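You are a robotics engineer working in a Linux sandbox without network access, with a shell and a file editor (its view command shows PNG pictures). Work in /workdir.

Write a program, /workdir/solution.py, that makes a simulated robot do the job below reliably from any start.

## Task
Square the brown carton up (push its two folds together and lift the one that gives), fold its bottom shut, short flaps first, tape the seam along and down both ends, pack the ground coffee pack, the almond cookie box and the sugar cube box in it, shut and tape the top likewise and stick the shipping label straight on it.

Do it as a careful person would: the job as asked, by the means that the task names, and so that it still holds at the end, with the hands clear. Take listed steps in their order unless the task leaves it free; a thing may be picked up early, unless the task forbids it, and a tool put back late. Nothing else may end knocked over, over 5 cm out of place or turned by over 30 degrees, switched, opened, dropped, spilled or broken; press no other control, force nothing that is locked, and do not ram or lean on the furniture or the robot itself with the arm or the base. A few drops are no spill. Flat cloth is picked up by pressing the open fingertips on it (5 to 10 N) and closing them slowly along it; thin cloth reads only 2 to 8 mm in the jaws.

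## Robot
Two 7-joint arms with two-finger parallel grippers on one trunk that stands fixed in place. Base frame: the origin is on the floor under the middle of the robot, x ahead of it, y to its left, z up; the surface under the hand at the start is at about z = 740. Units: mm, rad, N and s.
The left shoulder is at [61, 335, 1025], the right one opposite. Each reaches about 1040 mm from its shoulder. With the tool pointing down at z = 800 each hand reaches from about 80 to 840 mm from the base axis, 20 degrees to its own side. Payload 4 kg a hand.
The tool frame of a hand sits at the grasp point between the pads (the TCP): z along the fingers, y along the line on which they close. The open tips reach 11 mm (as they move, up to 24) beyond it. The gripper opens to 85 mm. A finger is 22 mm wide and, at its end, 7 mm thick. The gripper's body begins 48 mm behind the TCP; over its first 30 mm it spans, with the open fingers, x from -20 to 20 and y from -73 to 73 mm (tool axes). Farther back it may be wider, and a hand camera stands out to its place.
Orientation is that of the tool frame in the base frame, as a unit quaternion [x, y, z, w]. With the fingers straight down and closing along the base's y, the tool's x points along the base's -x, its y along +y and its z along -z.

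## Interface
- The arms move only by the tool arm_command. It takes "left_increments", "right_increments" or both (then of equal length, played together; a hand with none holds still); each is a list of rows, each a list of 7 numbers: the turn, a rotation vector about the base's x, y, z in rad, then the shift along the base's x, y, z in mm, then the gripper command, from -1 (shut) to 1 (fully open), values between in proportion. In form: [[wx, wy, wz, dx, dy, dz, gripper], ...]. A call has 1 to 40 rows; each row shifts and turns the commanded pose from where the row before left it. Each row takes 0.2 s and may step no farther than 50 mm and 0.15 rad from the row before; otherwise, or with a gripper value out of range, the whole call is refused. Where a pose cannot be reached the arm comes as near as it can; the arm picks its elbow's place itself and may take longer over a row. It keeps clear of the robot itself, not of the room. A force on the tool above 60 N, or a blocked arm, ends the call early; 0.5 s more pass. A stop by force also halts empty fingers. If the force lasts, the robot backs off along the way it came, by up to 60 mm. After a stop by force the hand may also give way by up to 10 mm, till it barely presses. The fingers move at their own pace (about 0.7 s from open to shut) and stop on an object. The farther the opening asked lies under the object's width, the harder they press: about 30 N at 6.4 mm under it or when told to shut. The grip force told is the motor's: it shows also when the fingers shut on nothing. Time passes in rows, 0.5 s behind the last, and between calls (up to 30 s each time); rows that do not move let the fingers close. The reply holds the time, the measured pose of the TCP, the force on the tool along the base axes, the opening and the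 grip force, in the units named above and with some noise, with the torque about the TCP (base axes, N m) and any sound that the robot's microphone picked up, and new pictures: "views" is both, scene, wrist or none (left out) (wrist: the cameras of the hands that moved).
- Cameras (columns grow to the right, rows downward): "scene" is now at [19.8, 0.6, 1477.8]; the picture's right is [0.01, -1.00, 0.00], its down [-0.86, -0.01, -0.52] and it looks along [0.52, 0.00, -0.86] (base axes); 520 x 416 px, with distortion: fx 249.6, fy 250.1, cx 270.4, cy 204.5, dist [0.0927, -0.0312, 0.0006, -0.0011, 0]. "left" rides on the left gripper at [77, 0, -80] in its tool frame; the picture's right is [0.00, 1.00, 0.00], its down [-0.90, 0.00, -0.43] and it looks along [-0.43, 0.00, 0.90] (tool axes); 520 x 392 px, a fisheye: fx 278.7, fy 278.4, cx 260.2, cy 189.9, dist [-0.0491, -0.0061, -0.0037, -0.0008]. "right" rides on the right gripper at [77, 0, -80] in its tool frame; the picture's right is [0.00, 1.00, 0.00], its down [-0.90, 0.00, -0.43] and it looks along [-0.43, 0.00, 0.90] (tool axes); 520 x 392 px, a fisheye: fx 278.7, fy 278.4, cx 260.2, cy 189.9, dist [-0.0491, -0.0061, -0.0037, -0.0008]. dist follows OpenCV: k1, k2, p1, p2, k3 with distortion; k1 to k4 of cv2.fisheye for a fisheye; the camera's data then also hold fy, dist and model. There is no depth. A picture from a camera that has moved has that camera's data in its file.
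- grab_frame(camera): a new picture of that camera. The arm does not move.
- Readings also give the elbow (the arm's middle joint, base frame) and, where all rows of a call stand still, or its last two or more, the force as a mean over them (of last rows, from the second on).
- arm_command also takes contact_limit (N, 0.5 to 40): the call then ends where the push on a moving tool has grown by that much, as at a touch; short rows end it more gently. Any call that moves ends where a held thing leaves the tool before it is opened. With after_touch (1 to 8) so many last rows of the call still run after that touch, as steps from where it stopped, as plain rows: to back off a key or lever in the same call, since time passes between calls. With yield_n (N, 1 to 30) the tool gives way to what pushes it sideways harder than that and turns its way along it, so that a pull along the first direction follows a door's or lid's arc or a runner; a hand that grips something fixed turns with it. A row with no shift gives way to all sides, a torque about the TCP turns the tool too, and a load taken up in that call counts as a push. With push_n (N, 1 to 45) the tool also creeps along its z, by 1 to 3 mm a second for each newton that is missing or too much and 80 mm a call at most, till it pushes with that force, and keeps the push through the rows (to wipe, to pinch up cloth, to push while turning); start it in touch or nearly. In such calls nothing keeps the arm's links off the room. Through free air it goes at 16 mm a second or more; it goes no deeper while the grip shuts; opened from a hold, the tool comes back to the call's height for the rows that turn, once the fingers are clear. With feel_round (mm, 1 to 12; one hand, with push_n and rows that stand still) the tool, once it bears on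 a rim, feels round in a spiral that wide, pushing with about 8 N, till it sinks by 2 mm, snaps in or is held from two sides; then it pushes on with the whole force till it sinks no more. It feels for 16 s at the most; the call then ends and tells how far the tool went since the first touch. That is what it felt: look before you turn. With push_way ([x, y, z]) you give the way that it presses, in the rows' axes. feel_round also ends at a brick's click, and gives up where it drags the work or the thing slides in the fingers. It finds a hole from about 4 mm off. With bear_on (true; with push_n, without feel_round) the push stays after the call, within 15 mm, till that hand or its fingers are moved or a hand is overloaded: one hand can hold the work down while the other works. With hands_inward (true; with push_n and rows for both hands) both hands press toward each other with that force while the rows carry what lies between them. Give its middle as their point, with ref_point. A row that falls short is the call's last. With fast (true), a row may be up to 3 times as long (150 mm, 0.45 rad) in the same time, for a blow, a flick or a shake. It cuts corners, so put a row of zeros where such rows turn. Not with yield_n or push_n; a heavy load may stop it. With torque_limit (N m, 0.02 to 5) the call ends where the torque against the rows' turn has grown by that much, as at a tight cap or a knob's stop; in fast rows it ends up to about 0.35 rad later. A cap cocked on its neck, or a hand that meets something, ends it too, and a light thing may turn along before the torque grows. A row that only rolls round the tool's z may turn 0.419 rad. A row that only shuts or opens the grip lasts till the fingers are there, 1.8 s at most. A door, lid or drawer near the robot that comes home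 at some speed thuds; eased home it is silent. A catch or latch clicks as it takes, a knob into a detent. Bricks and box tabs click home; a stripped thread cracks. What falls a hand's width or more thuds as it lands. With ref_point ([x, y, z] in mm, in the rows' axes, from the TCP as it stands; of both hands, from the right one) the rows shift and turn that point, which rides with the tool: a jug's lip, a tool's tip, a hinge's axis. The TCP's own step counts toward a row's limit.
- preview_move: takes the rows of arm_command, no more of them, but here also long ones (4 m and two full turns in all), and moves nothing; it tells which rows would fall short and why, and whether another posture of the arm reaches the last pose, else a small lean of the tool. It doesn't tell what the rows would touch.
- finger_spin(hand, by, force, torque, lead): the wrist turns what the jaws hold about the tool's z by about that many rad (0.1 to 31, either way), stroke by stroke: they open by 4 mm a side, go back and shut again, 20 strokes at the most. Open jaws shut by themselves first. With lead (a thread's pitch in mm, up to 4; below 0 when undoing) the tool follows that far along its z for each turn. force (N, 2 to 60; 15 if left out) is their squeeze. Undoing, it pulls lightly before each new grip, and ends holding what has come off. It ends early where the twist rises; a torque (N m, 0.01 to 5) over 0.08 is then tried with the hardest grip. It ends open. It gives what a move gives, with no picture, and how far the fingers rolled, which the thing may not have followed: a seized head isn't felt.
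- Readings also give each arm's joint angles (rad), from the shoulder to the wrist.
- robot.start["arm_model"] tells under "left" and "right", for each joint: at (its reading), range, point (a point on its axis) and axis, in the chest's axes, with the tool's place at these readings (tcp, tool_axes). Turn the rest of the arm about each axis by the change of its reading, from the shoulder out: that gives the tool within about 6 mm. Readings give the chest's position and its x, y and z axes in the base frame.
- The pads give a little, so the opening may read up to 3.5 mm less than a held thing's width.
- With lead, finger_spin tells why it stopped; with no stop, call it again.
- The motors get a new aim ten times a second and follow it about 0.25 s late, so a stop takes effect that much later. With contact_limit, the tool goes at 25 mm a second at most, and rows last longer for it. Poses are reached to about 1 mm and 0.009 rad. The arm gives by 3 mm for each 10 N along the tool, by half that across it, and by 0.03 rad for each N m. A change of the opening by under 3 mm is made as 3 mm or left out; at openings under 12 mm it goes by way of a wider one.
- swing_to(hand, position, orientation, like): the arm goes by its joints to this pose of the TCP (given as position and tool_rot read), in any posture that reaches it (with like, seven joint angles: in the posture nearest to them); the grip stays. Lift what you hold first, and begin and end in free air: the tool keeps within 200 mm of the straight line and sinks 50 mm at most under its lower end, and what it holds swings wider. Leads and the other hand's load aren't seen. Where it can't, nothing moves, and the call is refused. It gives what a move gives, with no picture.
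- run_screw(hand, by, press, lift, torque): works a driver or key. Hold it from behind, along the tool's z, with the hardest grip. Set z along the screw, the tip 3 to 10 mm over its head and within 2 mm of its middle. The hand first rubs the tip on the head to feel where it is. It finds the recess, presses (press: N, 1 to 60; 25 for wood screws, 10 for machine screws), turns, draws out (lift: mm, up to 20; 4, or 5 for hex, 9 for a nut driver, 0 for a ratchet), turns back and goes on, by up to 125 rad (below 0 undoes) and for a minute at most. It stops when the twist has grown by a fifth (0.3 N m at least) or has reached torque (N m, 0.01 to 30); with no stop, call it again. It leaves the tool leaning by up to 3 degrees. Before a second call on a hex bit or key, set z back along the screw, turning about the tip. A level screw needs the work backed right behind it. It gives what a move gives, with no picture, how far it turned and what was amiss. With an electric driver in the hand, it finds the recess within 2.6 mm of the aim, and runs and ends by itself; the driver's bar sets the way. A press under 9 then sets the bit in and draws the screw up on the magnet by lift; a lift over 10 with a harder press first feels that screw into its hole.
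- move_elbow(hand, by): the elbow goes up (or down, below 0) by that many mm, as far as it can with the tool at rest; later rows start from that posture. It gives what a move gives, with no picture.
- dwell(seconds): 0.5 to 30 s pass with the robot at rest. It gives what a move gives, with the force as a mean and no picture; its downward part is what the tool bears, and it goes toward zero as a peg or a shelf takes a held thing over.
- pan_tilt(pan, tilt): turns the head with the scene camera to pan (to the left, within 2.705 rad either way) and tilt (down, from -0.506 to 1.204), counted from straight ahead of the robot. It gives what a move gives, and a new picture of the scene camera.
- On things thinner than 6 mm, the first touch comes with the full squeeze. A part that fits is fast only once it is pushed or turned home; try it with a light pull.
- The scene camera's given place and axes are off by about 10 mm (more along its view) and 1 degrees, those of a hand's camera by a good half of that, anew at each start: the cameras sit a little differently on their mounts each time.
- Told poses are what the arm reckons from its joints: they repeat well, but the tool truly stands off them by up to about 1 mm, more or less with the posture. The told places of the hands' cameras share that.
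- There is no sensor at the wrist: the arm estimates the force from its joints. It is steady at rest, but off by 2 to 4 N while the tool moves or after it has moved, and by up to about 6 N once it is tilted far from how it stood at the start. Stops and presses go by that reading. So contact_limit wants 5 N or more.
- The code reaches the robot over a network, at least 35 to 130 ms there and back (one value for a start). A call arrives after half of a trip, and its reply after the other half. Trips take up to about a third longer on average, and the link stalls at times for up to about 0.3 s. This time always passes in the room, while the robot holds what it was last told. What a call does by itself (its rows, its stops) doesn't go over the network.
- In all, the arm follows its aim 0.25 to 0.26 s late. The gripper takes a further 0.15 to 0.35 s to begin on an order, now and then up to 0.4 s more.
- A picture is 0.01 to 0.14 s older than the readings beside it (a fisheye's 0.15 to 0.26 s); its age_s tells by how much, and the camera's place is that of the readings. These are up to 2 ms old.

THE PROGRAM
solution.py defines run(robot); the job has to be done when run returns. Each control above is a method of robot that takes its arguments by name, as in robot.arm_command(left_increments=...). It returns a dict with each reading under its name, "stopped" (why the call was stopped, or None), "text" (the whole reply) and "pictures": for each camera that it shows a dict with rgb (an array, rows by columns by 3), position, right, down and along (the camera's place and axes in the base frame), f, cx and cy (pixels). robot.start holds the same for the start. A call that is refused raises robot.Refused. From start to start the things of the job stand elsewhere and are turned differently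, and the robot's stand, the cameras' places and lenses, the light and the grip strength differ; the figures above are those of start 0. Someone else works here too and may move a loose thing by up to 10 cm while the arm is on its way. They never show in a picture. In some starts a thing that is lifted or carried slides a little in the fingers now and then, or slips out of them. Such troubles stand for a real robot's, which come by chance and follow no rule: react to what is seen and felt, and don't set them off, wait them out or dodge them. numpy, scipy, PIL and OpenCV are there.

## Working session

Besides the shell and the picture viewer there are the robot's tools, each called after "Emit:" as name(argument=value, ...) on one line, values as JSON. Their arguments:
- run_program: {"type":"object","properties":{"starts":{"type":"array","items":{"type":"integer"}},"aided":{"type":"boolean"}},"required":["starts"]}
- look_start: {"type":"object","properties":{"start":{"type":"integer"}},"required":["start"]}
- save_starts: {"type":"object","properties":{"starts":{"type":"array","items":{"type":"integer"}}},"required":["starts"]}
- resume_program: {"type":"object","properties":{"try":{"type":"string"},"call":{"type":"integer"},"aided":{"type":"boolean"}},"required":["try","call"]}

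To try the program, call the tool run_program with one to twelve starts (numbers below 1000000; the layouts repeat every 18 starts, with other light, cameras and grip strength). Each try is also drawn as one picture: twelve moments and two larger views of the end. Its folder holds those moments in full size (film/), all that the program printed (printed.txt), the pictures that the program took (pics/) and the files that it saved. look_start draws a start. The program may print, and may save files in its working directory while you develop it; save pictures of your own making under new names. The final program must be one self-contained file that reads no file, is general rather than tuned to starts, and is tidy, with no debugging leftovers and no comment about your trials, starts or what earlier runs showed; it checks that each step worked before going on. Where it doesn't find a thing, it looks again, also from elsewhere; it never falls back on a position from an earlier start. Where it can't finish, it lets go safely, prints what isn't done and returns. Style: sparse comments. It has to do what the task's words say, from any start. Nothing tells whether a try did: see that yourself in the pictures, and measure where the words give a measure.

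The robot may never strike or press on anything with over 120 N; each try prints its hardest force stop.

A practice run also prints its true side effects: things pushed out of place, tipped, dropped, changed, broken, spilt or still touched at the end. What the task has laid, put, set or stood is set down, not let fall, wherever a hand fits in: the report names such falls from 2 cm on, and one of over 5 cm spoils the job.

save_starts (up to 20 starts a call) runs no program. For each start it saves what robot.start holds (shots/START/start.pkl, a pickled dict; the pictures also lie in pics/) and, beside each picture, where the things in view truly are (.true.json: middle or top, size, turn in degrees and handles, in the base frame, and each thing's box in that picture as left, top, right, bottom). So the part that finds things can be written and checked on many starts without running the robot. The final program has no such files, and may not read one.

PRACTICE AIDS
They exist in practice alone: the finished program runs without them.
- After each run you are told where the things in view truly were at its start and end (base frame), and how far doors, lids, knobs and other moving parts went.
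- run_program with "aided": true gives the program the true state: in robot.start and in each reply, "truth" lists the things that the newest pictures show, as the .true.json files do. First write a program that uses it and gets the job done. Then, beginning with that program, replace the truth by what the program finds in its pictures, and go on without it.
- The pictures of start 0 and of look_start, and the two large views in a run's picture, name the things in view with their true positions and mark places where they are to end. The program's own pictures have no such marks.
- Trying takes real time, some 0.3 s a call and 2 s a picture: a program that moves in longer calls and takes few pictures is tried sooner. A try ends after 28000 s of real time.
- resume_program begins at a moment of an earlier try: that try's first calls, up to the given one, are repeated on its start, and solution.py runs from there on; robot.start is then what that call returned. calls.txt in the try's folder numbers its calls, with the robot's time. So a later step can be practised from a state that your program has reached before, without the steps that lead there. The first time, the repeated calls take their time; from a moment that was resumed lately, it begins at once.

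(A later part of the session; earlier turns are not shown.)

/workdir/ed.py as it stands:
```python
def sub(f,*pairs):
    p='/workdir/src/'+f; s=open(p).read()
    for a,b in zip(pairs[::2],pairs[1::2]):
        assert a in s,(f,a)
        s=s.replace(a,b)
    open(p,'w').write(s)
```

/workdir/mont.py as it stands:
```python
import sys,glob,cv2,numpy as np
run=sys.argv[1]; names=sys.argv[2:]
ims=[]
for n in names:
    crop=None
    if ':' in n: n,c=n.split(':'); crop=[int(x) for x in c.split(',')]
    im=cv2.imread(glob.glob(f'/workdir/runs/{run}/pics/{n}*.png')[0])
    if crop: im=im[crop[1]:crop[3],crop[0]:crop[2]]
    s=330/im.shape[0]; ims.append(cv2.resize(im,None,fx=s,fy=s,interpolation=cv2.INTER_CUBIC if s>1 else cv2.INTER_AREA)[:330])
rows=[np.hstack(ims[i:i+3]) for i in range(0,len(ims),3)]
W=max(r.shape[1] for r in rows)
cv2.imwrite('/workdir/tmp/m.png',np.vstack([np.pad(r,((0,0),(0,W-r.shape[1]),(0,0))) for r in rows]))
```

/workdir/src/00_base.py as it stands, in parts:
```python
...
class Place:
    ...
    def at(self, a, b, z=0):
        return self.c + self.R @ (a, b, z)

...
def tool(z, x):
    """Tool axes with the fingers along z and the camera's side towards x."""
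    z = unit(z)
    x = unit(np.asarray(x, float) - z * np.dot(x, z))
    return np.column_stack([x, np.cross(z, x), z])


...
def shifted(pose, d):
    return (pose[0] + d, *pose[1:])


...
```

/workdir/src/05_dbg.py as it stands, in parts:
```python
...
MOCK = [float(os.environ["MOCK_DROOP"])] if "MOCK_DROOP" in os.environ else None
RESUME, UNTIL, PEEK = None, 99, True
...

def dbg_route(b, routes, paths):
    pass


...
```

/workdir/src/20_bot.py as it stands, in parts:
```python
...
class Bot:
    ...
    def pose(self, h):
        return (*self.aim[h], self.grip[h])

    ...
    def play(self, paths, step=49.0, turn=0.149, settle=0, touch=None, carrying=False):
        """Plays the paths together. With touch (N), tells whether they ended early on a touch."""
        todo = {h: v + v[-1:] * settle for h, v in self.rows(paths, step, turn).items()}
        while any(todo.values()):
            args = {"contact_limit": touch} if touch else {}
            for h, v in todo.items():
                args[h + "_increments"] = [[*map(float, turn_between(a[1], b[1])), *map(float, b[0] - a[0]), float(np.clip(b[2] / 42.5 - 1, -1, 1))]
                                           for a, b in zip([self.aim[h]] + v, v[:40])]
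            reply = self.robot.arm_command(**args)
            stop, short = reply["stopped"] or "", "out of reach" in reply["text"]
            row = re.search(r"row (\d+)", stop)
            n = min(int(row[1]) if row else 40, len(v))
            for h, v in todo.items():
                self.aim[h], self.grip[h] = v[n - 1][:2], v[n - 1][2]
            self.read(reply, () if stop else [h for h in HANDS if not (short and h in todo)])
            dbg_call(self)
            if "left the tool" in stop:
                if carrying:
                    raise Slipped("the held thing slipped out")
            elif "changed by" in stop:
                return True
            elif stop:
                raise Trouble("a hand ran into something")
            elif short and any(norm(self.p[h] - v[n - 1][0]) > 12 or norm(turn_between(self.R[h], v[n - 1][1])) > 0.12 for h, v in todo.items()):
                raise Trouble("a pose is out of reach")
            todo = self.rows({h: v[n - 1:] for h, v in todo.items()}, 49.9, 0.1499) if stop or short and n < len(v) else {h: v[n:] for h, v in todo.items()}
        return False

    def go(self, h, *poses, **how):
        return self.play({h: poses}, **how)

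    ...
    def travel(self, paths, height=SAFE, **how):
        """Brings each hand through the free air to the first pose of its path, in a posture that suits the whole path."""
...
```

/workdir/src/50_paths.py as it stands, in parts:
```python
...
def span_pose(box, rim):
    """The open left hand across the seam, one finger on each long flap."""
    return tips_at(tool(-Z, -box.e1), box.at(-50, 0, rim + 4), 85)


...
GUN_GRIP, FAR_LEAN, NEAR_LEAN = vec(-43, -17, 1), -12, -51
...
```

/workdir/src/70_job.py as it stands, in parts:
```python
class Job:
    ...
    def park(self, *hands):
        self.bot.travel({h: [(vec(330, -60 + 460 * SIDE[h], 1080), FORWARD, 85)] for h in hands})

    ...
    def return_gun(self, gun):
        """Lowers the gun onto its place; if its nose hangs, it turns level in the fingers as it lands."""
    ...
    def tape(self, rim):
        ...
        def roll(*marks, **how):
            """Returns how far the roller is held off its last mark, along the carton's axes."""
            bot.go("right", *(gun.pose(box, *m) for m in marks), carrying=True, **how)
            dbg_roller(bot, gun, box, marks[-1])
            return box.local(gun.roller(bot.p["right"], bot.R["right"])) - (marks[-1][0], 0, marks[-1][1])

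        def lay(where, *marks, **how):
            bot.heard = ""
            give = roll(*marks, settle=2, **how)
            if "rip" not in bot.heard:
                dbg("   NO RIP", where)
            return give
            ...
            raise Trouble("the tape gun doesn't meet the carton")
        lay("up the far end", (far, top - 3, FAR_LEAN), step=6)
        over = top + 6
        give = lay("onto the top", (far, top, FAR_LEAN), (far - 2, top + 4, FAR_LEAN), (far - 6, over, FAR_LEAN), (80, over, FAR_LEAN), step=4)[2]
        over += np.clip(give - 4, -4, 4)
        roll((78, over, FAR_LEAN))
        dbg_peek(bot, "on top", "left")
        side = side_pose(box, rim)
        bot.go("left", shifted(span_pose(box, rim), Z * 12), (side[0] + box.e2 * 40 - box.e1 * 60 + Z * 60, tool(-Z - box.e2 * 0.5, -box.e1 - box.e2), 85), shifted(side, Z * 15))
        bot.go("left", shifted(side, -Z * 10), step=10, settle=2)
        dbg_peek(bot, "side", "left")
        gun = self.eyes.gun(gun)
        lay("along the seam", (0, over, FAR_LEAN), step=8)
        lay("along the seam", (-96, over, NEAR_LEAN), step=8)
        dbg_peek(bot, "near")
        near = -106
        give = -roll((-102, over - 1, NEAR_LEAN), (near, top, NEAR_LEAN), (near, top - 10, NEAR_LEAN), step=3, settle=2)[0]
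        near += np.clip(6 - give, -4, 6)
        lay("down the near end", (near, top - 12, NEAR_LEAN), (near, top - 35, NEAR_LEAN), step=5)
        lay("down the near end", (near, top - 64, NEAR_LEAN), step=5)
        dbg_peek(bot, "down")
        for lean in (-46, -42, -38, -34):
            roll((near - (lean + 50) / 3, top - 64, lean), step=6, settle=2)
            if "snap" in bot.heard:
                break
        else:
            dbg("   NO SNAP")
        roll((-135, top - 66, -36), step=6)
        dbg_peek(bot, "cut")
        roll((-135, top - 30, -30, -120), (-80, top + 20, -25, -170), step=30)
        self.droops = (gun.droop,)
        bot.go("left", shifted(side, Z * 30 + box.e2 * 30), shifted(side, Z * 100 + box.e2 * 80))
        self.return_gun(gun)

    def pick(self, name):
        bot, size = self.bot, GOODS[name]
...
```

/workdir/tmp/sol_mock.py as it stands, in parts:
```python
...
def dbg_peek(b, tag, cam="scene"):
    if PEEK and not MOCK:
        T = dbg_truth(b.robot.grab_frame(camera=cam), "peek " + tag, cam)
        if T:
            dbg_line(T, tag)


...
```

```bash
cd /workdir; for s in 14 9; do echo == $s; grep -v "^        q" runs/024_start$s/log.txt | tail -22 | cut -c1-190; done; grep "^==" runs/024_start17/log.txt
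```

```text
== 14
   box off by [0. 0.] 0.0
#165 pick:1147 t=312 |l 442,238,862 F1,0,1 w70 |r 330,-519,1081 F1,1,-0 w85
#167 pick:1150 t=313 |l 442,239,811 F1,1,0 w70 |r 331,-519,1081 F1,1,-1 w85
#168 pick:1151 t=315 |l 442,239,776 F1,0,1 w70 |r 330,-519,1081 F0,1,-1 w85
#169 pick:1151 t=317 |l 442,239,776 F1,-0,1 w51 |r 330,-519,1081 F1,1,-1 w85
#170 pick:1153 t=320 |l 429,247,982 F0,0,-0 w51 |r 330,-519,1081 F1,1,-1 w85
#172 pack:1167 t=323 |l 438,-221,982 F-0,0,0 w51 |r 330,-520,1081 F1,1,-0 w85
#173 pack:1168 t=325 |l 438,-222,803 F-0,0,0 w51 |r 330,-519,1081 F1,1,-1 w85
#174 pack:1169 t=327 |l 438,-222,786 F2,-1,-1 w51 |r 330,-519,1081 F1,1,-1 w85
   T stowed c=452,-145,792 yaw=14.0 tilt=90 bb=90 bt=-40 bw=93 fb=90 ft=-40 lb=90 lt=0 lw=87 rb=90 rw=87 coffee@42,-0,27,0,0 cookie@-36,-1,29,0,12
#176 pack:1171 t=329 |l 438,-222,786 F1,-1,-1 w64 |r 330,-519,1081 F1,1,-1 w85
#177 pack:1172 t=331 |l 438,-222,978 F1,0,0 w64 |r 330,-519,1081 F2,1,-1 w85
   T open c=452,-145,792 yaw=14.0 tilt=90 bb=90 bt=-40 bw=93 fb=90 ft=-40 lb=90 lt=0 lw=87 rt=0 rw=87 coffee@44,0,27,-1,0 cookie@-39,-1,26,0,0
   box off by [0. 0.] 0.0
#180 pick:1147 t=335 |l 512,117,852 F1,0,2 w73 |r 331,-519,1081 F2,2,-1 w85
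#182 pick:1147 t=338 |l 512,117,853 F-0,1,-0 w73 |r 331,-519,1081 F2,1,-0 w85
#184 pick:1147 t=340 |l 512,117,852 F0,1,0 w73 |r 331,-519,1081 F1,1,-0 w85
#186 pick:1147 t=343 |l 512,117,853 F1,2,1 w73 |r 331,-519,1081 F1,1,-2 w85
FAILED the sugar cube box can't be taken | run:1237 pack:1163 pick:1156
   T failed c=452,-145,792 yaw=14.0 tilt=90 bt=-40 fb=90 ft=-40 lb=90 lt=0 rb=90 rt=0 rw=87
   T failed c=452,-145,792 yaw=14.0 tilt=90 bt=-40 fb=90 ft=-40 lb=90 lt=0 rb=90 rt=0 rw=87
   T failed c=452,-145,792 yaw=14.0 tilt=90 bt=-40 fb=90 ft=-40 lb=90 lt=0 rb=90 rt=0 rw=87
== 9
   box off by [0. 0.] 0.0
#167 pick:1147 t=306 |l 483,288,860 F1,0,0 w70 |r 330,-520,1080 F1,1,-0 w85
#169 pick:1150 t=307 |l 483,286,811 F0,-0,0 w70 |r 330,-520,1080 F1,1,-0 w85
#170 pick:1151 t=309 |l 484,286,777 F0,0,0 w70 |r 330,-520,1080 F1,1,-0 w85
#171 pick:1151 t=311 |l 483,286,777 F-0,-0,1 w51 |r 330,-520,1080 F1,1,-0 w85
#172 pick:1153 t=313 |l 469,291,982 F-1,0,-0 w51 |r 330,-520,1080 F1,-1,0 w85
#174 pack:1167 t=317 |l 506,-182,982 F-0,-0,-0 w51 |r 330,-520,1080 F1,0,0 w85
#175 pack:1168 t=319 |l 506,-181,803 F-1,-1,-1 w51 |r 330,-520,1080 F1,0,0 w85
#176 pack:1169 t=321 |l 506,-181,786 F-0,-1,-0 w51 |r 330,-520,1080 F1,0,0 w85
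   T stowed c=512,-103,792 yaw=20.0 tilt=90 bb=90 bt=-41 bw=93 fb=90 ft=-39 lb=90 lt=0 lw=87 rb=90 rw=87 coffee@42,0,27,0,0 cookie@-36,1,29,0,12
#178 pack:1171 t=323 |l 506,-181,786 F-1,-2,0 w64 |r 330,-520,1080 F1,0,0 w85
#179 pack:1172 t=325 |l 506,-181,979 F0,-2,-0 w64 |r 330,-520,1080 F1,0,0 w85
   T open c=512,-103,792 yaw=20.0 tilt=90 bb=90 bt=-41 bw=93 fb=90 ft=-39 lb=90 lt=0 lw=87 rt=0 rw=87 coffee@43,-0,27,0,0 cookie@-40,1,26,0,0
   box off by [0. 0.] 0.0
#182 pick:1147 t=329 |l 644,193,853 F-0,-0,-1 w73 |r 330,-520,1080 F0,-0,1 w85
#184 pick:1147 t=332 |l 645,192,853 F-0,-0,-0 w73 |r 330,-520,1080 F-0,1,0 w85
#186 pick:1147 t=334 |l 645,193,852 F0,0,-0 w73 |r 330,-520,1080 F-0,1,0 w85
#188 pick:1147 t=337 |l 645,192,853 F0,-1,0 w73 |r 330,-520,1080 F-0,0,0 w85
FAILED the sugar cube box can't be taken | run:1237 pack:1163 pick:1156
   T failed c=512,-103,792 yaw=20.0 tilt=90 bb=90 bt=-41 fb=90 ft=-39 lt=0 rb=90 rt=0 rw=87
   T failed c=512,-103,792 yaw=20.0 tilt=90 bb=90 bt=-41 fb=90 ft=-39 lt=0 rb=90 rt=0 rw=87
   T failed c=512,-103,792 yaw=20.0 tilt=90 bb=90 bt=-41 fb=90 ft=-39 lt=0 rb=90 rt=0 rw=87
== 0 finding the things  call 0 t=0 
== 1 squaring the carton  call 12 t=22 
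== 2 standing it bottom up  call 40 t=75 box 444 -200 0.0
== 3 folding the bottom  call 60 t=114 box 470 -211 19.0
== 4 taping the bottom  call 79 t=147 box 472 -209 19.0
== 5 turning the carton over  call 124 t=227 box 472 -209 19.0
== 6 opening the top  call 142 t=266 box 470 -210 22.9
== 7 packing  call 154 t=293 box 468 -206 23.0
== 8 folding the top  call 200 t=362 box 468 -206 23.0
== 9 taping the top  call 223 t=402 box 467 -211 23.0
== 10 labelling  call 264 t=478 box 467 -211 23.0
== 11 end  call 301 t=542 box 467 -211 23.0
```

```bash
cd /workdir; for s in 14 9; do echo == $s; grep -v "^        q" runs/024_start$s/log.txt | sed -n '/^== 4/,/^== 5/p' | grep -E "roller|NO |gun droop|heard|STOP|T " | sed -e 's/|l [^|]*|r//' | cut -c1-130; done
```

```text
== 14
   gun droop 0.7 grip [-42.6 -17.3   1. ]
   roller 129.7 0.6 126.8 lean -12.1  aim 130.0 126.0  F [ 4.   3.8 -5.9]
   gun droop 0.5 grip [-42.9 -17.6   1.6]
   roller 112.7 0.5 127.6 lean -13.2  aim 108.0 126.0  F [ 7.5  3.6 -6.2]
#91 tape:1098 t=172  552,-180,1054 F7,7,-6 w22 heard=rip
   roller 110.9 0.6 127.2 lean -13.6  aim 104.2 126.0  F [ 9.   4.  -6.1]
#92 tape:1104 t=174  551,-181,1102 F6,5,-5 w22 heard=rip
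   roller 108.5 0.5 175.2 lean -13.1  aim 104.2 173.0  F [ 7.1  3.2 -4.9]
#93 tape:1106 t=177  527,-188,1112 F4,7,3 w22 heard=rip
   roller 81.3 2.4 185.5 lean -12.3  aim 80.0 182.0  F [6.4 5.2 2.8]
#94 tape:1108 t=178  525,-189,1112 F4,7,4 w22 heard=rip
   roller 79.4 1.9 185.6 lean -12.5  aim 78.0 181.5  F [6.4 5.  4. ]
   T on top c=433,-146,861 yaw=-160.0 tilt=90 bb=90 bw=93 fb=90 ft=-0 lb=90 lt=0 lw=87 rb=90 rt=0 rw=87
#96 tape:1111 t=180  525,-189,1112 F3,6,-3 w22 STOP row 3 (left hand): the held thing left the tool; the commanded pose is now the
   T side c=433,-146,861 yaw=-160.0 tilt=90 bb=90 bw=93 fb=90 ft=-0 lb=90 lw=87 rb=90 rt=0 rw=87
   gun droop 1.1 grip [-42.3 -17.9   1.7]
#101 tape:1115 t=187  453,-216,1112 F4,7,8 w22 heard=rip, rip
   roller 4.8 2.4 186.0 lean -13.3  aim 0.0 181.5  F [6.4 5.  8. ]
#102 tape:1116 t=194  254,-290,1062 F4,5,-1 w22 heard=rip, rip, rip, rip
   roller -94.1 -1.0 182.8 lean -51.6  aim -96.0 181.5  F [ 5.5  3.4 -1. ]
   T near c=433,-145,861 yaw=-160.0 tilt=90 bb=90 bw=93 fb=90 ft=0 lb=90 lw=87 rb=90 rt=0 rw=87
   roller -101.1 2.7 175.4 lean -53.6  aim -106.0 166.0  F [ 2.9  3.8 10.9]
#105 tape:1121 t=200  249,-291,1026 F1,5,10 w28 heard=rip
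   roller -93.1 1.6 152.2 lean -54.2  aim -100.0 141.0  F [ 2.2  4.1 10.1]
#106 tape:1122 t=202  249,-291,998 F1,5,11 w32 heard=rip
   roller -91.0 2.0 125.9 lean -55.2  aim -100.0 112.0  F [ 2.4  4.1 11. ]
   T down c=433,-145,861 yaw=-160.0 tilt=90 bb=90 bw=93 fb=90 ft=0 lb=90 lw=87 rb=90 rt=0 rw=87
   roller -91.1 2.1 125.7 lean -50.5  aim -101.3 112.0  F [ 1.8  5.  10.4]
#109 tape:1125 t=205  268,-284,1016 F1,5,12 w34 heard=rip
   roller -91.4 2.3 126.4 lean -46.7  aim -102.7 112.0  F [ 2.3  4.1 12.1]
   roller -90.9 3.0 126.9 lean -43.0  aim -104.0 112.0  F [ 1.3  3.8 13.8]
   roller -90.7 3.4 127.0 lean -39.5  aim -105.3 112.0  F [ 0.6  3.9 16.8]
   NO SNAP
#112 tape:1130 t=210  256,-289,1023 F4,6,13 w36 heard=rip
   roller -119.2 2.2 123.4 lean -41.4  aim -135.0 110.0  F [ 6.   4.4 13.2]
   T cut c=433,-145,861 yaw=-160.0 tilt=90 bb=90 bw=93 fb=90 ft=0 lb=90 lw=87 rb=90 rt=0 rw=87
#114 tape:1132 t=212  396,-418,1116 F2,5,-7 w22 heard=rip, snap
   roller -80.1 -169.7 195.8 lean -24.9  aim -80.0 196.0  F [ 3.5  3.7 -6.9]
== 9
   gun droop 34.9 grip [-54.3 -17.2  -6.2]
   roller 130.4 -0.3 125.9 lean -12.1  aim 130.0 126.0  F [ 0.4  1.1 -3.7]
   gun droop 34.3 grip [-54.5 -16.8  -6.7]
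   roller 112.7 -0.9 126.8 lean -12.8  aim 108.0 126.0  F [ 3.8 -0.  -4.9]
   roller 110.5 -0.4 127.0 lean -13.2  aim 104.2 126.0  F [ 5.2  0.3 -4.5]
#90 tape:1098 t=159  631,-133,1065 F8,3,-5 w22 heard=rip
   roller 110.4 -0.3 127.2 lean -13.6  aim 102.0 126.0  F [ 8.1  0.6 -4.8]
#91 tape:1104 t=162  630,-133,1113 F3,1,-3 w22 heard=rip
   roller 107.1 -1.2 175.0 lean -13.0  aim 102.0 173.0  F [ 3.  -0.3 -3.1]
#92 tape:1106 t=165  606,-139,1124 F1,1,4 w22 heard=rip
   roller 80.1 0.1 186.0 lean -12.3  aim 80.0 182.0  F [0.9 0.5 4.1]
#93 tape:1108 t=165  604,-140,1124 F1,1,4 w22 heard=rip
   roller 78.7 -0.2 186.0 lean -12.4  aim 78.0 182.0  F [1.4 0.3 3.7]
   T on top c=520,-96,861 yaw=-164.0 tilt=90 bb=90 bw=93 fb=90 ft=-0 lb=90 lt=0 lw=87 rb=90 rt=0 rw=87
   T side c=520,-96,861 yaw=-164.0 tilt=90 bb=90 bw=93 fb=90 ft=-0 lb=90 lt=0 lw=87 rb=90 rw=87
   gun droop 34.0 grip [-54.2 -18.7  -6.5]
#99 tape:1115 t=174  530,-161,1124 F2,2,4 w22 heard=rip, rip
   roller 1.3 -1.4 186.3 lean -12.5  aim 0.0 182.0  F [2.6 1.2 4.2]
#100 tape:1116 t=180  321,-223,1071 F1,2,-0 w22 heard=rip, rip, rip, rip
   roller -95.3 -2.6 182.8 lean -51.1  aim -96.0 182.0  F [ 1.5  1.2 -0.5]
   T near c=520,-96,861 yaw=-164.0 tilt=90 bb=90 bw=93 fb=90 ft=-0 lb=90 lw=87 rb=90 rt=0 rw=87
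   roller -100.2 -1.3 174.3 lean -53.3  aim -106.0 166.0  F [-0.8  0.5  7.4]
#103 tape:1121 t=186  317,-224,1032 F0,3,8 w32 heard=rip
   roller -93.5 -2.3 149.6 lean -53.5  aim -100.0 141.0  F [1.2 2.3 7.7]
   roller -92.8 -3.2 120.7 lean -53.6  aim -100.0 112.0  F [0.7 1.9 6.6]
   NO RIP down the near end
   T down c=520,-97,861 yaw=-164.0 tilt=90 bb=90 bw=93 fb=90 ft=-0 lb=90 lw=87 rb=90 rt=0 rw=87
   roller -94.5 -3.1 119.0 lean -48.2  aim -101.3 112.0  F [0.2 1.5 4.8]
   roller -95.7 -3.2 119.2 lean -44.2  aim -102.7 112.0  F [-0.8  0.8  5.7]
   roller -96.3 -3.4 118.4 lean -40.3  aim -104.0 112.0  F [-0.9  1.9  6.9]
   roller -97.2 -3.7 117.9 lean -36.5  aim -105.3 112.0  F [-0.4  0.9  7. ]
   NO SNAP
   roller -127.7 -5.4 114.7 lean -37.8  aim -135.0 110.0  F [2.7 0.1 5.5]
   T cut c=520,-96,861 yaw=-164.0 tilt=90 bb=90 bw=93 fb=90 ft=-0 lb=90 lw=87 rb=90 rt=0 rw=87
#112 tape:1132 t=199  459,-360,1126 F-1,0,-5 w22 heard=snap
   roller -80.5 -172.0 195.1 lean -24.5  aim -80.0 196.0  F [-0.9  0.5 -4.7]
```

```bash
cd /workdir; grep -v "^        q" runs/024_start17/log.txt | sed -n '/^== 9/,/^== 10/p' | grep -E "roller|NO |gun droop|heard|STOP|T " | sed -e 's/|l [^|]*|r//' | cut -c1-130; python3 - <<'E'
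import json,glob
for s in (14,):
    L=[json.loads(l) for l in open(f'/workdir/runs/024_start{s}/seen.jsonl')]
    P=sorted(glob.glob(f'/workdir/runs/024_start{s}/pics/*.png'))
    print(len(L),len(P))
    print(' '.join(p.split('/')[-1][:-4]+'='+l['tag'].replace(' ','_') for l,p in zip(L,P[3:]) if l['cam']!='scene' or 'peek' in l['tag'])[:2500])
E
```

```text
   gun droop 34.8 grip [-53.7 -17.3  -7. ]
   roller 130.4 -1.2 60.6 lean -12.0  aim 130.0 60.0  F [ 0.5 -0.1 -3.4]
   gun droop 35.0 grip [-53.7 -17.2  -6. ]
#234 tape:1098 t=422  559,-166,999 F5,3,-3 w22 heard=rip
   roller 115.6 -0.1 61.8 lean -13.6  aim 108.0 60.0  F [ 5.6  0.8 -3.3]
#235 tape:1104 t=425  557,-167,1046 F1,2,-2 w22 heard=rip
   roller 111.1 -0.7 108.6 lean -12.8  aim 108.0 107.0  F [ 1.8  1.4 -2.2]
   roller 81.3 -0.4 117.4 lean -12.2  aim 80.0 116.0  F [ 1.  -0.5  0.4]
   NO RIP onto the top
#237 tape:1108 t=429  530,-179,1054 F3,0,3 w22 heard=rip
   roller 80.6 -0.3 117.2 lean -12.6  aim 78.0 113.4  F [ 2.6 -0.6  2.9]
   T on top c=439,-145,792 yaw=23.0 tilt=90 bt=90 bw=93 ft=90 lt=90 lw=87 rt=90 rw=87
#239 tape:1111 t=431  530,-179,1055 F2,-1,-2 w22 STOP row 3 (left hand): the held thing left the tool; the commanded pose is now t
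   T side c=439,-145,792 yaw=23.0 tilt=90 bt=90 bw=93 ft=90 lt=90 lw=87 rt=90 rw=87
   gun droop 34.5 grip [-54.  -18.2  -5.9]
#244 tape:1115 t=439  457,-208,1054 F2,1,9 w22 heard=rip, rip
   roller 3.8 0.7 117.0 lean -12.9  aim 0.0 113.4  F [1.7 0.  8.8]
#245 tape:1116 t=446  256,-292,1002 F1,-0,1 w22 heard=rip, rip, rip, rip
   roller -94.3 1.5 113.6 lean -51.2  aim -96.0 113.4  F [ 0.9 -0.8  0.9]
   T near c=439,-145,792 yaw=23.0 tilt=90 bt=90 bw=93 ft=90 lt=90 lw=87 rt=90 rw=87
   roller -99.9 2.8 107.2 lean -53.0  aim -106.0 100.0  F [-0.1  1.2 10.4]
#248 tape:1121 t=451  253,-294,965 F1,1,6 w31 heard=rip
   roller -93.0 2.1 81.7 lean -53.1  aim -100.0 75.0  F [1.5 0.9 5.5]
   roller -92.7 1.3 53.5 lean -53.4  aim -100.0 46.0  F [2.  1.7 6.6]
   NO RIP down the near end
   T down c=439,-145,792 yaw=23.0 tilt=90 bt=90 bw=93 ft=90 lt=90 lw=87 rt=90 rw=87
   roller -93.8 0.7 52.1 lean -48.4  aim -101.3 46.0  F [-0.6  0.5  5.4]
   roller -95.5 0.4 51.1 lean -44.0  aim -102.7 46.0  F [-0.3  1.4  5.9]
   roller -95.8 0.6 51.3 lean -40.3  aim -104.0 46.0  F [-2.4  0.8  5.4]
   roller -96.4 -0.3 50.9 lean -36.3  aim -105.3 46.0  F [-0.5  1.9  5.4]
   NO SNAP
   roller -128.5 -1.1 47.5 lean -37.7  aim -135.0 44.0  F [4.1 0.7 4.6]
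   T cut c=439,-145,792 yaw=23.0 tilt=90 bt=90 bw=93 ft=90 lt=90 lw=87 rt=90 rw=87
#257 tape:1132 t=464  410,-412,1060 F1,2,-3 w22 heard=snap
   roller -78.2 -167.0 128.8 lean -25.0  aim -80.0 130.0  F [ 1.6  1.3 -2.6]
65 68
003_left=calibrate 004_right=calibrate 007_left=closer 008_right=closer 011_left=find_flat_carton 012_right=find_flat_carton 019_left=find_flat_carton 020_right=find_flat_carton 023_left=find_flat_carton 025_right=find_flat_carton 033_scene=peek_open 036_scene=peek_taken 038_scene=peek_bent 042_scene=peek_free 044_right=carton_lying 058_scene=peek_over 060_scene=peek_set 066_right=carton_open,_bottom_up 076_scene=peek_short 079_scene=peek_pressed 081_scene=peek_long_1 084_scene=peek_long_2 090_scene=peek_span_18.6 091_left=carton_shut,_bottom_up 094_right=find_tape_gun 100_right=gun 106_right=gun 113_left=peek_on_top 118_left=peek_side 119_right=gun 123_scene=peek_near 127_scene=peek_down 133_scene=peek_cut 144_right=find_tape_gun 146_right=carton_shut,_bottom_up 154_scene=peek_over 156_scene=peek_set 167_scene=peek_spread 170_right=carton_open 174_left=find_ground_coffee_pack 179_left=held_ground_coffee_pack 184_left=peek_stowed 187_left=carton_open 190_left=find_almond_cookie_box 195_left=held_almond_cookie_box 200_left=peek_stowed 203_left=carton_open 206_left=find_sugar_cube_box 208_left=find_sugar_cube_box 210_left=find_sugar_cube_box 212_left=find_sugar_cube_box 213_scene=peek_failed 214_left=peek_failed 215_right=peek_failed
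```

```bash
cd /workdir; cat ed.py; cat mk.py; python3 - <<'E'
from ed import sub
sub('src/70_job.py','''        bot.go("left", shifted(span_pose(box, rim), Z * 12), (side[0] + box.e2 * 40 - box.e1 * 60 + Z * 60, tool(-Z - box.e2 * 0.5, -box.e1 - box.e2), 85), shifted(side, Z * 15))
        bot.go("left", shifted(side, -Z * 10), step=10, settle=2)
''','''        bot.play({"left": [shifted(span_pose(box, rim), Z * 12), (side[0] + box.e2 * 40 - box.e1 * 60 + Z * 60, tool(-Z - box.e2 * 0.5, -box.e1 - box.e2), 85),
                           shifted(side, Z * 15)], "right": [bot.pose("right")]}, carrying="right")
        bot.go("left", shifted(side, -Z * 19), step=10, settle=2)
''','''        near = -106
        give = -roll((-102, over - 1, NEAR_LEAN), (near, top, NEAR_LEAN), (near, top - 10, NEAR_LEAN), step=3, settle=2)[0]
        near += np.clip(6 - give, -4, 6)
        lay("down the near end", (near, top - 12, NEAR_LEAN), (near, top - 35, NEAR_LEAN), step=5)
        lay("down the near end", (near, top - 64, NEAR_LEAN), step=5)
''','''        free = roll((-105, over, NEAR_LEAN), (-113, top + 4, NEAR_LEAN), (-117, top - 1, NEAR_LEAN), (-117, top - 6, NEAR_LEAN), step=3, settle=2)[0]
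        dbg_peek(bot, "round")
        near = -110
        for _ in range(4):
            give = free - roll((near, top - 6, NEAR_LEAN), step=3, settle=2)[0]
            if give > 3.5:
                break
            near += min(2 * (4.5 - give), 4)
        lay("down the near end", (near, top - 35, NEAR_LEAN), step=5)
        lay("down the near end", (near, top - 64, NEAR_LEAN), step=5)
''')
sub('src/20_bot.py','''                if carrying:
                    raise Slipped''','''                if carrying is True or carrying and carrying + " hand" in stop:
                    raise Slipped''')
E
python3 mk.py truth until=5 resume=024_start17:4
```

```text
def sub(f,*pairs):
    p='/workdir/src/'+f; s=open(p).read()
    for a,b in zip(pairs[::2],pairs[1::2]):
        assert a in s,(f,a)
        s=s.replace(a,b)
    open(p,'w').write(s)
"""mk.py [truth|final] [until=K] [resume=RUN:STAGE] [nopeek] -> solution.py"""
import sys,re,glob,py_compile,pickle,base64
a=sys.argv[1:]; opt=dict(x.split('=') for x in a if '=' in x)
files=sorted(glob.glob('/workdir/src/[0-9]*.py'))
if 'truth' in a: files=[f for f in files if '44_eyes' not in f]
if 'final' in a: files=[f for f in files if '05_dbg' not in f and '45_truth' not in f]
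parts=[open(f).read() for f in files]
if 'truth' not in a: parts=[p.split('\n\nclass Eyes:\n    """Stand-in')[0] for p in parts]
s=''.join(parts)
if 'final' in a: s=''.join(l for l in s.splitlines(True) if not re.search(r'\bdbg\w*\(',l))
r=None
if 'resume' in opt:
    run,k=opt['resume'].split(':'); r=open(f'/workdir/runs/{run}/stage{k}.txt').read(); print('resume at call',pickle.loads(base64.b64decode(r))['calls'])
s=s.replace('RESUME, UNTIL, PEEK = None, 99, True','RESUME, UNTIL, PEEK = %r, %s, %s'%(r,opt.get('until',99),'nopeek' not in a))
s=s.replace('KNOWN, START = None','KNOWN, START = '+open('/workdir/tmp/known.json').read())
out=opt.get('out','/workdir/solution.py'); open(out,'w').write(s); py_compile.compile(out,doraise=True); print(s.count('\n'),'lines')
resume at call 79
1242 linesTraceback (most recent call last):
  File "<stdin>", line 2, in <module>
  File "/workdir/ed.py", line 2, in sub
    p='/workdir/src/'+f; s=open(p).read()
                           ~~~~^^^
FileNotFoundError: [Errno 2] No such file or directory: '/workdir/src/src/70_job.py'
```

```bash
cd /workdir; python3 - <<'E'
from ed import sub
sub('70_job.py','''        bot.go("left", shifted(span_pose(box, rim), Z * 12), (side[0] + box.e2 * 40 - box.e1 * 60 + Z * 60, tool(-Z - box.e2 * 0.5, -box.e1 - box.e2), 85), shifted(side, Z * 15))
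        bot.go("left", shifted(side, -Z * 10), step=10, settle=2)
''','''        bot.play({"left": [shifted(span_pose(box, rim), Z * 12), (side[0] + box.e2 * 40 - box.e1 * 60 + Z * 60, tool(-Z - box.e2 * 0.5, -box.e1 - box.e2), 85),
                           shifted(side, Z * 15)], "right": [bot.pose("right")]}, carrying="right")
        bot.go("left", shifted(side, -Z * 19), step=10, settle=2)
''','''        near = -106
        give = -roll((-102, over - 1, NEAR_LEAN), (near, top, NEAR_LEAN), (near, top - 10, NEAR_LEAN), step=3, settle=2)[0]
        near += np.clip(6 - give, -4, 6)
        lay("down the near end", (near, top - 12, NEAR_LEAN), (near, top - 35, NEAR_LEAN), step=5)
        lay("down the near end", (near, top - 64, NEAR_LEAN), step=5)
''','''        free = roll((-105, over, NEAR_LEAN), (-113, top + 4, NEAR_LEAN), (-117, top - 1, NEAR_LEAN), (-117, top - 6, NEAR_LEAN), step=3, settle=2)[0]
        dbg_peek(bot, "round")
        near = -110
        for _ in range(4):
            give = free - roll((near, top - 6, NEAR_LEAN), step=3, settle=2)[0]
            if give > 3.5:
                break
            near += min(2 * (4.5 - give), 4)
        lay("down the near end", (near, top - 35, NEAR_LEAN), step=5)
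        lay("down the near end", (near, top - 64, NEAR_LEAN), step=5)
''','''        self.return_gun(gun)
''','''        self.return_gun(gun)
        dbg_inspect(self, rim)
''')
sub('20_bot.py','''                if carrying:
                    raise Slipped''','''                if carrying is True or carrying and carrying + " hand" in stop:
                    raise Slipped''')
sub('05_dbg.py','''def dbg_route(''','''def dbg_inspect(job, rim):
    if MOCK or UNTIL > 20:
        return
    b, box = job.bot, job.box
    job.park("right")
    for R, eye in ((tool(-Z + box.e1 * 1.0, box.e1), box.at(-220, 0, rim + 200)), (tool(-Z - box.e1 * 0.1, box.e1), box.at(250, 0, rim + 130))):
        p = eye - R @ (77, 0, -80)
        try:
            b.travel({"right": [(p, R, 85)]}, settle=1)
        except Trouble:
            pass
        dbg_peek(b, "inspect", "right")


def dbg_route(''')
E
python3 mk.py truth until=5 resume=024_start17:4
```

```text
resume at call 79
1263 lines
```

Emit:
resume_program(try="024_start17", call=79, aided=true)

```text
start 17: the program ran to its end; ended at 146 s after 4 calls; force stops 2, the hardest at 86 N; side effects: coffee carton right bottom is still touched; coffee carton back bottom is still touched; coffee carton front bottom is still touched; picture: runs/025_start17/film.png
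truly, at the start (base frame, mm): brown carton middle [429.0, -206.0, 742.0], turned -78.0 degrees; ground coffee pack middle [367.0, -19.0, 760.0], turned 30.0 degrees; brown carton inside top [386.0, -215.0, 813.0], turned -78.0 degrees; almond cookie box middle [366.0, 93.0, 759.0], turned -13.0 degrees; sugar cube box middle [514.0, 24.0, 755.0], turned -113.0 degrees; shipping label middle [653.0, 36.0, 815.0], turned -88.0 degrees; brown carton back top flap middle [542.0, -325.0, 751.0], turned to 0.0 degrees (shut 90.0, open 0.0); red tape gun middle [532.0, -533.0, 769.0], turned 13.0 degrees; brown carton back wall middle [458.0, -343.0, 751.0], turned to 178.0 degrees (shut 90.0, open 0.0); brown carton back bottom flap middle [373.0, -360.0, 751.0], turned to 0.0 degrees (shut 90.0, open 0.0); brown carton front top flap middle [514.0, -188.0, 742.0], turned to 0.0 degrees (shut 90.0, open 0.0); brown carton left top flap middle [504.0, -159.0, 748.0], turned to 0.0 degrees (shut 90.0, open 0.0); brown carton left wall middle [423.0, -176.0, 748.0], turned to 2.0 degrees (shut 90.0, open 0.0); brown carton front bottom flap middle [345.0, -223.0, 742.0], turned to 0.0 degrees (shut 90.0, open 0.0); label feeder middle [683.0, 37.0, 777.0], turned -88.0 degrees; brown carton left bottom flap middle [343.0, -193.0, 748.0], turned to 0.0 degrees (shut 90.0, open 0.0)
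truly, at the end (base frame, mm): brown carton middle [469.0, -241.0, 861.0], turned -155.0 degrees; ground coffee pack middle [367.0, -19.0, 760.0], turned 30.0 degrees; brown carton inside top [499.0, -307.0, 905.0], turned -155.0 degrees; almond cookie box middle [366.0, 93.0, 759.0], turned -13.0 degrees; sugar cube box middle [514.0, 24.0, 755.0], turned -113.0 degrees; shipping label middle [653.0, 36.0, 815.0], turned -88.0 degrees; brown carton front bottom flap middle [463.0, -228.0, 944.0], turned to -26.5 degrees (shut 90.0, open 0.0); brown carton right bottom flap middle [428.0, -341.0, 883.0], turned to 131.8 degrees (shut 90.0, open 0.0); brown carton right wall middle [403.0, -351.0, 860.0], turned to 86.3 degrees (shut 90.0, open 0.0); brown carton back wall middle [521.0, -375.0, 860.0], turned to 93.7 degrees (shut 90.0, open 0.0); brown carton back bottom flap middle [522.0, -377.0, 946.0], turned to -2.6 degrees (shut 90.0, open 0.0); brown carton right top flap middle [403.0, -349.0, 778.0], turned to 1.5 degrees (shut 90.0, open 0.0); brown carton left bottom flap middle [559.0, -277.0, 924.0], turned to 62.0 degrees (shut 90.0, open 0.0); brown carton back top flap middle [517.0, -366.0, 774.0], turned to 13.9 degrees (shut 90.0, open 0.0); brown carton left wall middle [588.0, -265.0, 860.0], turned to 86.3 degrees (shut 90.0, open 0.0); brown carton front top flap middle [468.0, -239.0, 775.0], turned to -1.1 degrees (shut 90.0, open 0.0)
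truly, parts that move: brown carton back top flap turns from 90 (shut) to 0 (open) degrees: 0 at the start, -0.2 to 18.2 on the way, 13.9 at the end; brown carton back wall turns from 90 (shut) to 0 (open) degrees: 178 at the start, 51.1 to 178 on the way, 93.7 at the end; brown carton back bottom flap turns from 90 (shut) to 0 (open) degrees: 0 at the start, -2.6 to 0 on the way, -2.6 at the end; brown carton front top flap turns from 90 (shut) to 0 (open) degrees: 0 at the start, -7.1 to 4.3 on the way, -1.1 at the end; brown carton left top flap turns from 90 (shut) to 0 (open) degrees: 0 at the start, 0 to 0 on the way, 0 at the end; brown carton left wall turns from 90 (shut) to 0 (open) degrees: 2 at the start, 2 to 128.9 on the way, 86.3 at the end; brown carton front bottom flap turns from 90 (shut) to 0 (open) degrees: 0 at the start, -26.7 to 37.9 on the way, -26.5 at the end; brown carton left bottom flap turns from 90 (shut) to 0 (open) degrees: 0 at the start, 0 to 109.9 on the way, 62 at the end
Stopped: a hand ran into something. Not done: taping the bottom, turning the carton over, opening the top, packing, folding the top, taping the top, labelling.
```

```bash
cd /workdir; python3 mk.py truth until=5
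```

```text
1263 lines
```

Emit:
run_program(starts=[14,9], aided=true)

```text
start 14: the program ran to its end; ended at 238 s after 130 calls; force stops 0; side effects: none; picture: runs/026_start14/film.png
truly, at the start (base frame, mm): brown carton middle [429.0, -135.0, 742.0], turned -72.0 degrees; ground coffee pack middle [381.0, 84.0, 760.0], turned 1.0 degrees; brown carton inside top [387.0, -149.0, 813.0], turned -72.0 degrees; almond cookie box middle [442.0, 238.0, 759.0], turned -100.0 degrees; sugar cube box middle [512.0, 117.0, 755.0], turned 173.0 degrees; shipping label middle [668.0, 101.0, 815.0], turned -93.0 degrees; brown carton back wall middle [473.0, -268.0, 751.0], turned to 178.0 degrees (shut 90.0, open 0.0); brown carton back top flap middle [555.0, -241.0, 751.0], turned to 0.0 degrees (shut 90.0, open 0.0); brown carton back bottom flap middle [391.0, -295.0, 751.0], turned to 0.0 degrees (shut 90.0, open 0.0); label feeder middle [698.0, 99.0, 777.0], turned -93.0 degrees; brown carton front top flap middle [511.0, -108.0, 742.0], turned to 0.0 degrees (shut 90.0, open 0.0); brown carton left wall middle [420.0, -107.0, 748.0], turned to 2.0 degrees (shut 90.0, open 0.0); brown carton left top flap middle [498.0, -81.0, 748.0], turned to 0.0 degrees (shut 90.0, open 0.0); brown carton front bottom flap middle [347.0, -163.0, 742.0], turned to 0.0 degrees (shut 90.0, open 0.0); brown carton left bottom flap middle [341.0, -133.0, 748.0], turned to 0.0 degrees (shut 90.0, open 0.0); red tape gun middle [515.0, -456.0, 769.0], turned 1.0 degrees
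truly, at the end (base frame, mm): brown carton middle [444.0, -133.0, 861.0], turned -161.0 degrees; ground coffee pack middle [381.0, 84.0, 760.0], turned 1.0 degrees; brown carton inside top [468.0, -201.0, 906.0], turned -161.0 degrees; almond cookie box middle [442.0, 238.0, 759.0], turned -100.0 degrees; sugar cube box middle [512.0, 117.0, 755.0], turned 173.0 degrees; shipping label middle [668.0, 101.0, 815.0], turned -93.0 degrees; brown carton left bottom flap middle [527.0, -179.0, 908.0], turned to 89.9 degrees (shut 90.0, open 0.0); brown carton left wall middle [561.0, -169.0, 861.0], turned to 87.5 degrees (shut 90.0, open 0.0); brown carton front bottom flap middle [456.0, -167.0, 912.0], turned to 90.3 degrees (shut 90.0, open 0.0); brown carton back bottom flap middle [474.0, -237.0, 912.0], turned to 90.2 degrees (shut 90.0, open 0.0); brown carton right bottom flap middle [403.0, -224.0, 908.0], turned to 89.9 degrees (shut 90.0, open 0.0); brown carton left top flap middle [561.0, -169.0, 779.0], turned to 0.0 degrees (shut 90.0, open 0.0); brown carton back wall middle [485.0, -271.0, 861.0], turned to 92.5 degrees (shut 90.0, open 0.0); brown carton right wall middle [369.0, -235.0, 861.0], turned to 87.5 degrees (shut 90.0, open 0.0); carton leaflet middle [828.0, -241.0, 873.0], turned -90.0 degrees; brown carton front top flap middle [445.0, -134.0, 775.0], turned to 1.3 degrees (shut 90.0, open 0.0)
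truly, parts that move: brown carton back wall turns from 90 (shut) to 0 (open) degrees: 178 at the start, 50.9 to 178 on the way, 92.5 at the end; brown carton back top flap turns from 90 (shut) to 0 (open) degrees: 0 at the start, -0.9 to 6.4 on the way, 1.2 at the end; brown carton back bottom flap turns from 90 (shut) to 0 (open) degrees: 0 at the start, -1.5 to 90.3 on the way, 90.2 at the end; brown carton front top flap turns from 90 (shut) to 0 (open) degrees: 0 at the start, -2.2 to 14.9 on the way, 1.3 at the end; brown carton left wall turns from 90 (shut) to 0 (open) degrees: 2 at the start, 2 to 129.1 on the way, 87.5 at the end; brown carton left top flap turns from 90 (shut) to 0 (open) degrees: 0 at the start, 0 to 0 on the way, 0 at the end; brown carton front bottom flap turns from 90 (shut) to 0 (open) degrees: 0 at the start, -1.3 to 90.3 on the way, 90.3 at the end; brown carton left bottom flap turns from 90 (shut) to 0 (open) degrees: 0 at the start, 0 to 111.8 on the way, 89.9 at the end

start 9: the program ran to its end; ended at 227 s after 127 calls; force stops 0; side effects: none; picture: runs/026_start9/film.png
truly, at the start (base frame, mm): ground coffee pack middle [507.0, 143.0, 760.0], turned -14.0 degrees; brown carton inside top [646.0, -44.0, 813.0], turned -95.0 degrees; almond cookie box middle [483.0, 286.0, 759.0], turned -43.0 degrees; sugar cube box middle [645.0, 192.0, 755.0], turned 104.0 degrees; shipping label middle [757.0, 175.0, 815.0], turned -72.0 degrees; brown carton back bottom flap middle [592.0, -179.0, 751.0], turned to 0.0 degrees (shut 90.0, open 0.0); brown carton front bottom flap middle [604.0, -40.0, 742.0], turned to 0.0 degrees (shut 90.0, open 0.0); brown carton left bottom flap middle [611.0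, -10.0, 748.0], turned to 0.0 degrees (shut 90.0, open 0.0); label feeder middle [785.0, 185.0, 777.0], turned -72.0 degrees; brown carton back wall middle [678.0, -187.0, 751.0], turned to 178.0 degrees (shut 90.0, open 0.0); brown carton left wall middle [693.0, -18.0, 748.0], turned to 2.0 degrees (shut 90.0, open 0.0); red napkin middle [753.0, 421.0, 748.0], its own corners [[722.0, 548.0, 741.0], [791.0, 366.0, 754.0], [769.0, 468.0, 755.0], [880.0, 415.0, 749.0]], 36% lying open
truly, at the end (base frame, mm): brown carton middle [518.0, -90.0, 861.0], turned -163.0 degrees; ground coffee pack middle [507.0, 143.0, 760.0], turned -14.0 degrees; brown carton inside top [539.0, -158.0, 906.0], turned -163.0 degrees; almond cookie box middle [483.0, 286.0, 759.0], turned -43.0 degrees; sugar cube box middle [645.0, 192.0, 755.0], turned 104.0 degrees; shipping label middle [757.0, 175.0, 815.0], turned -72.0 degrees; brown carton left bottom flap middle [599.0, -138.0, 908.0], turned to 89.9 degrees (shut 90.0, open 0.0); brown carton front bottom flap middle [529.0, -124.0, 912.0], turned to 90.3 degrees (shut 90.0, open 0.0); brown carton left wall middle [634.0, -129.0, 861.0], turned to 87.5 degrees (shut 90.0, open 0.0); brown carton back bottom flap middle [544.0, -194.0, 912.0], turned to 90.0 degrees (shut 90.0, open 0.0); brown carton right bottom flap middle [474.0, -180.0, 908.0], turned to 89.9 degrees (shut 90.0, open 0.0); brown carton back wall middle [555.0, -228.0, 861.0], turned to 92.5 degrees (shut 90.0, open 0.0); brown carton right wall middle [439.0, -189.0, 861.0], turned to 87.5 degrees (shut 90.0, open 0.0); brown carton left top flap middle [634.0, -129.0, 779.0], turned to 0.0 degrees (shut 90.0, open 0.0); brown carton front top flap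 middle [518.0, -90.0, 775.0], turned to 1.4 degrees (shut 90.0, open 0.0); brown carton right top flap middle [440.0, -189.0, 779.0], turned to 0.9 degrees (shut 90.0, open 0.0)
truly, parts that move: brown carton back bottom flap turns from 90 (shut) to 0 (open) degrees: 0 at the start, -1.4 to 90.2 on the way, 90 at the end; brown carton front bottom flap turns from 90 (shut) to 0 (open) degrees: 0 at the start, -1.3 to 90.3 on the way, 90.3 at the end; brown carton left bottom flap turns from 90 (shut) to 0 (open) degrees: 0 at the start, 0 to 111.1 on the way, 89.9 at the end; brown carton back wall turns from 90 (shut) to 0 (open) degrees: 178 at the start, 51.7 to 178 on the way, 92.5 at the end; brown carton left wall turns from 90 (shut) to 0 (open) degrees: 2 at the start, 2 to 128.3 on the way, 87.5 at the end; brown carton right wall turns from 90 (shut) to 0 (open) degrees: 2 at the start, 2 to 128.3 on the way, 87.5 at the end; brown carton right top flap turns from 90 (shut) to 0 (open) degrees: -0 at the start, -0 to 1 on the way, 0.9 at the end; brown carton back top flap turns from 90 (shut) to 0 (open) degrees: 0 at the start, -0.4 to 4.9 on the way, 1 at the end
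```

```bash
cd /workdir; cat > tl <<'E'
#!/bin/bash
# tl RUN_start STAGE [from-pattern]: tape log
grep -v "^        q" runs/$1/log.txt | sed -n "/^== $2/,/^== $(($2+1))/p" | sed -n "/${3:-==}/,\$p" | grep -E "roller|NO |gun droop|heard|STOP|FAIL" | sed -e 's/|l [^|]*|r//' -e 's/^#[0-9]* tape:[0-9]* //' | cut -c1-100
E
chmod +x tl; for s in 14 9; do echo == $s; ./tl 026_start$s 4 "T on top"; grep -B1 "T side" runs/026_start$s/log.txt | head -1| cut -c1-50;  grep -v "^        q" runs/026_start$s/log.txt | grep -B1 "T side" | head -1; ls runs/026_start$s/pics | grep png | tail -9 | tr '\n' ' '; done
```

```text
== 14
t=180  536,-182,1112 F4,7,-2 w22 STOP row 3 (left hand): the held thing left the tool; the commanded
   gun droop -0.8 grip [-41.8 -16.8   1.1]
t=188  464,-207,1111 F4,6,3 w22 heard=rip, rip
   roller 1.6 0.9 185.6 lean -12.5  aim 0.0 182.2  F [5.9 3.8 2.5]
t=194  265,-278,1063 F3,5,-0 w22 heard=rip, rip, rip
   roller -94.8 -1.1 182.6 lean -51.3  aim -96.0 182.2  F [ 4.9  3.7 -0.3]
t=198  245,-285,1049 F2,4,-4 w22 heard=rip
   roller -119.2 -0.4 166.4 lean -50.0  aim -117.0 170.0  F [ 2.9  3.7 -3.7]
t=199  250,-283,1050 F-4,3,-5 w22 heard=rip
   roller -116.2 -0.1 164.7 lean -49.0  aim -110.0 170.0  F [-2.9  4.6 -4.7]
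t=202  250,-282,1021 F-4,3,-4 w22 heard=rip
   roller -115.8 0.5 136.5 lean -49.0  aim -110.0 141.0  F [-3.   3.8 -4.4]
t=204  251,-283,992 F-3,5,-5 w22 heard=rip
   roller -115.5 -0.3 107.8 lean -49.2  aim -110.0 112.0  F [-1.   5.1 -4.8]
   roller -115.4 -0.8 108.3 lean -44.6  aim -111.3 112.0  F [-1.2  4.6 -6. ]
t=207  270,-276,1010 F-4,4,-3 w22 heard=snap
   roller -116.6 -1.0 110.7 lean -41.1  aim -112.7 112.0  F [-2.8  5.  -3.2]
   roller -134.6 -2.5 109.3 lean -35.7  aim -135.0 110.0  F [ 3.6  4.4 -7.2]
   roller -78.2 -171.1 196.2 lean -25.3  aim -80.0 196.0  F [ 3.9  5.3 -5.6]
        q 0.07,0.79,-1.03,1.86,1.38,0.29,-0.71 e35
#98 tape:1127 t=184 |l 448,-144,928 F3,4,27 w86 |r 538,-182,1111 F3,5,5 w22
118_left.png 119_right.png 123_scene.png 125_scene.png 129_scene.png 133_scene.png 144_right.png 147_right.png 152_right.png == 9
t=165  605,-142,1124 F1,0,-1 w22 heard=rip STOP row 3 (left hand): the held thing left the tool; the
   gun droop 35.1 grip [-53.9 -17.9  -5.9]
t=173  531,-162,1124 F2,2,6 w22 heard=rip, rip
   roller 4.0 -0.2 186.3 lean -13.0  aim 0.0 181.4  F [2.6 1.1 5.9]
t=180  320,-224,1069 F-1,1,-1 w22 heard=rip, rip, rip, rip
   roller -95.1 -1.1 181.8 lean -51.5  aim -96.0 181.4  F [-0.6  0.7 -0.5]
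   roller -120.1 -2.0 166.1 lean -50.2  aim -117.0 170.0  F [ 0.2  0.6 -3.7]
   roller -116.2 -1.6 164.1 lean -49.3  aim -110.0 170.0  F [-3.  -0.2 -3.6]
t=186  308,-227,1056 F-4,1,-3 w22 heard=rip
   roller -114.7 -1.1 163.4 lean -49.0  aim -107.2 170.0  F [-4.   1.8 -2.6]
t=189  308,-227,1028 F-3,1,-4 w23 heard=rip
   roller -114.3 -0.9 135.0 lean -49.1  aim -107.2 141.0  F [-2.4  1.8 -3.9]
   roller -114.0 -1.1 106.3 lean -49.1  aim -107.2 112.0  F [-3.4  1.2 -4. ]
   NO RIP down the near end
   roller -113.5 -1.3 108.1 lean -44.8  aim -108.5 112.0  F [-1.8 -0.2 -3.3]
   roller -117.5 -0.5 109.1 lean -40.5  aim -109.9 112.0  F [-6.2  1.3 -0.4]
   roller -121.2 -0.2 109.8 lean -36.3  aim -111.2 112.0  F [-9.1  1.6  2. ]
   roller -124.6 0.7 110.3 lean -32.1  aim -112.5 112.0  F [-10.7  -0.2   4. ]
   NO SNAP
   roller -135.9 -2.5 108.7 lean -35.9  aim -135.0 110.0  F [-1.   1.4 -3.5]
t=202  457,-362,1124 F0,1,-5 w22 heard=snap
   roller -79.7 -171.4 194.2 lean -25.3  aim -80.0 196.0  F [ 0.6  0.7 -4.7]
        q 0.03,0.76,-0.80,1.71,0.07,0.26,0.72 e346
#96 tape:1127 t=170 |l 523,-104,928 F-3,-1,22 w86 |r 605,-142,1124 F-0,-1,4 w22
115_left.png 116_right.png 120_scene.png 122_scene.png 127_scene.png 133_scene.png 142_right.png 145_right.png 148_right.png 
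```

```bash
cd /workdir; python3 mont.py 026_start14 147 152 129:200,60,440,260; cp tmp/m.png tmp/a.png; python3 mont.py 026_start9 145 148 127:180,40,420,240; python3 -c "
import cv2,numpy as np
a=cv2.imread('tmp/a.png');b=cv2.imread('tmp/m.png');cv2.imwrite('tmp/m.png',np.vstack([a,b]))"
```

```text
(no output)
```

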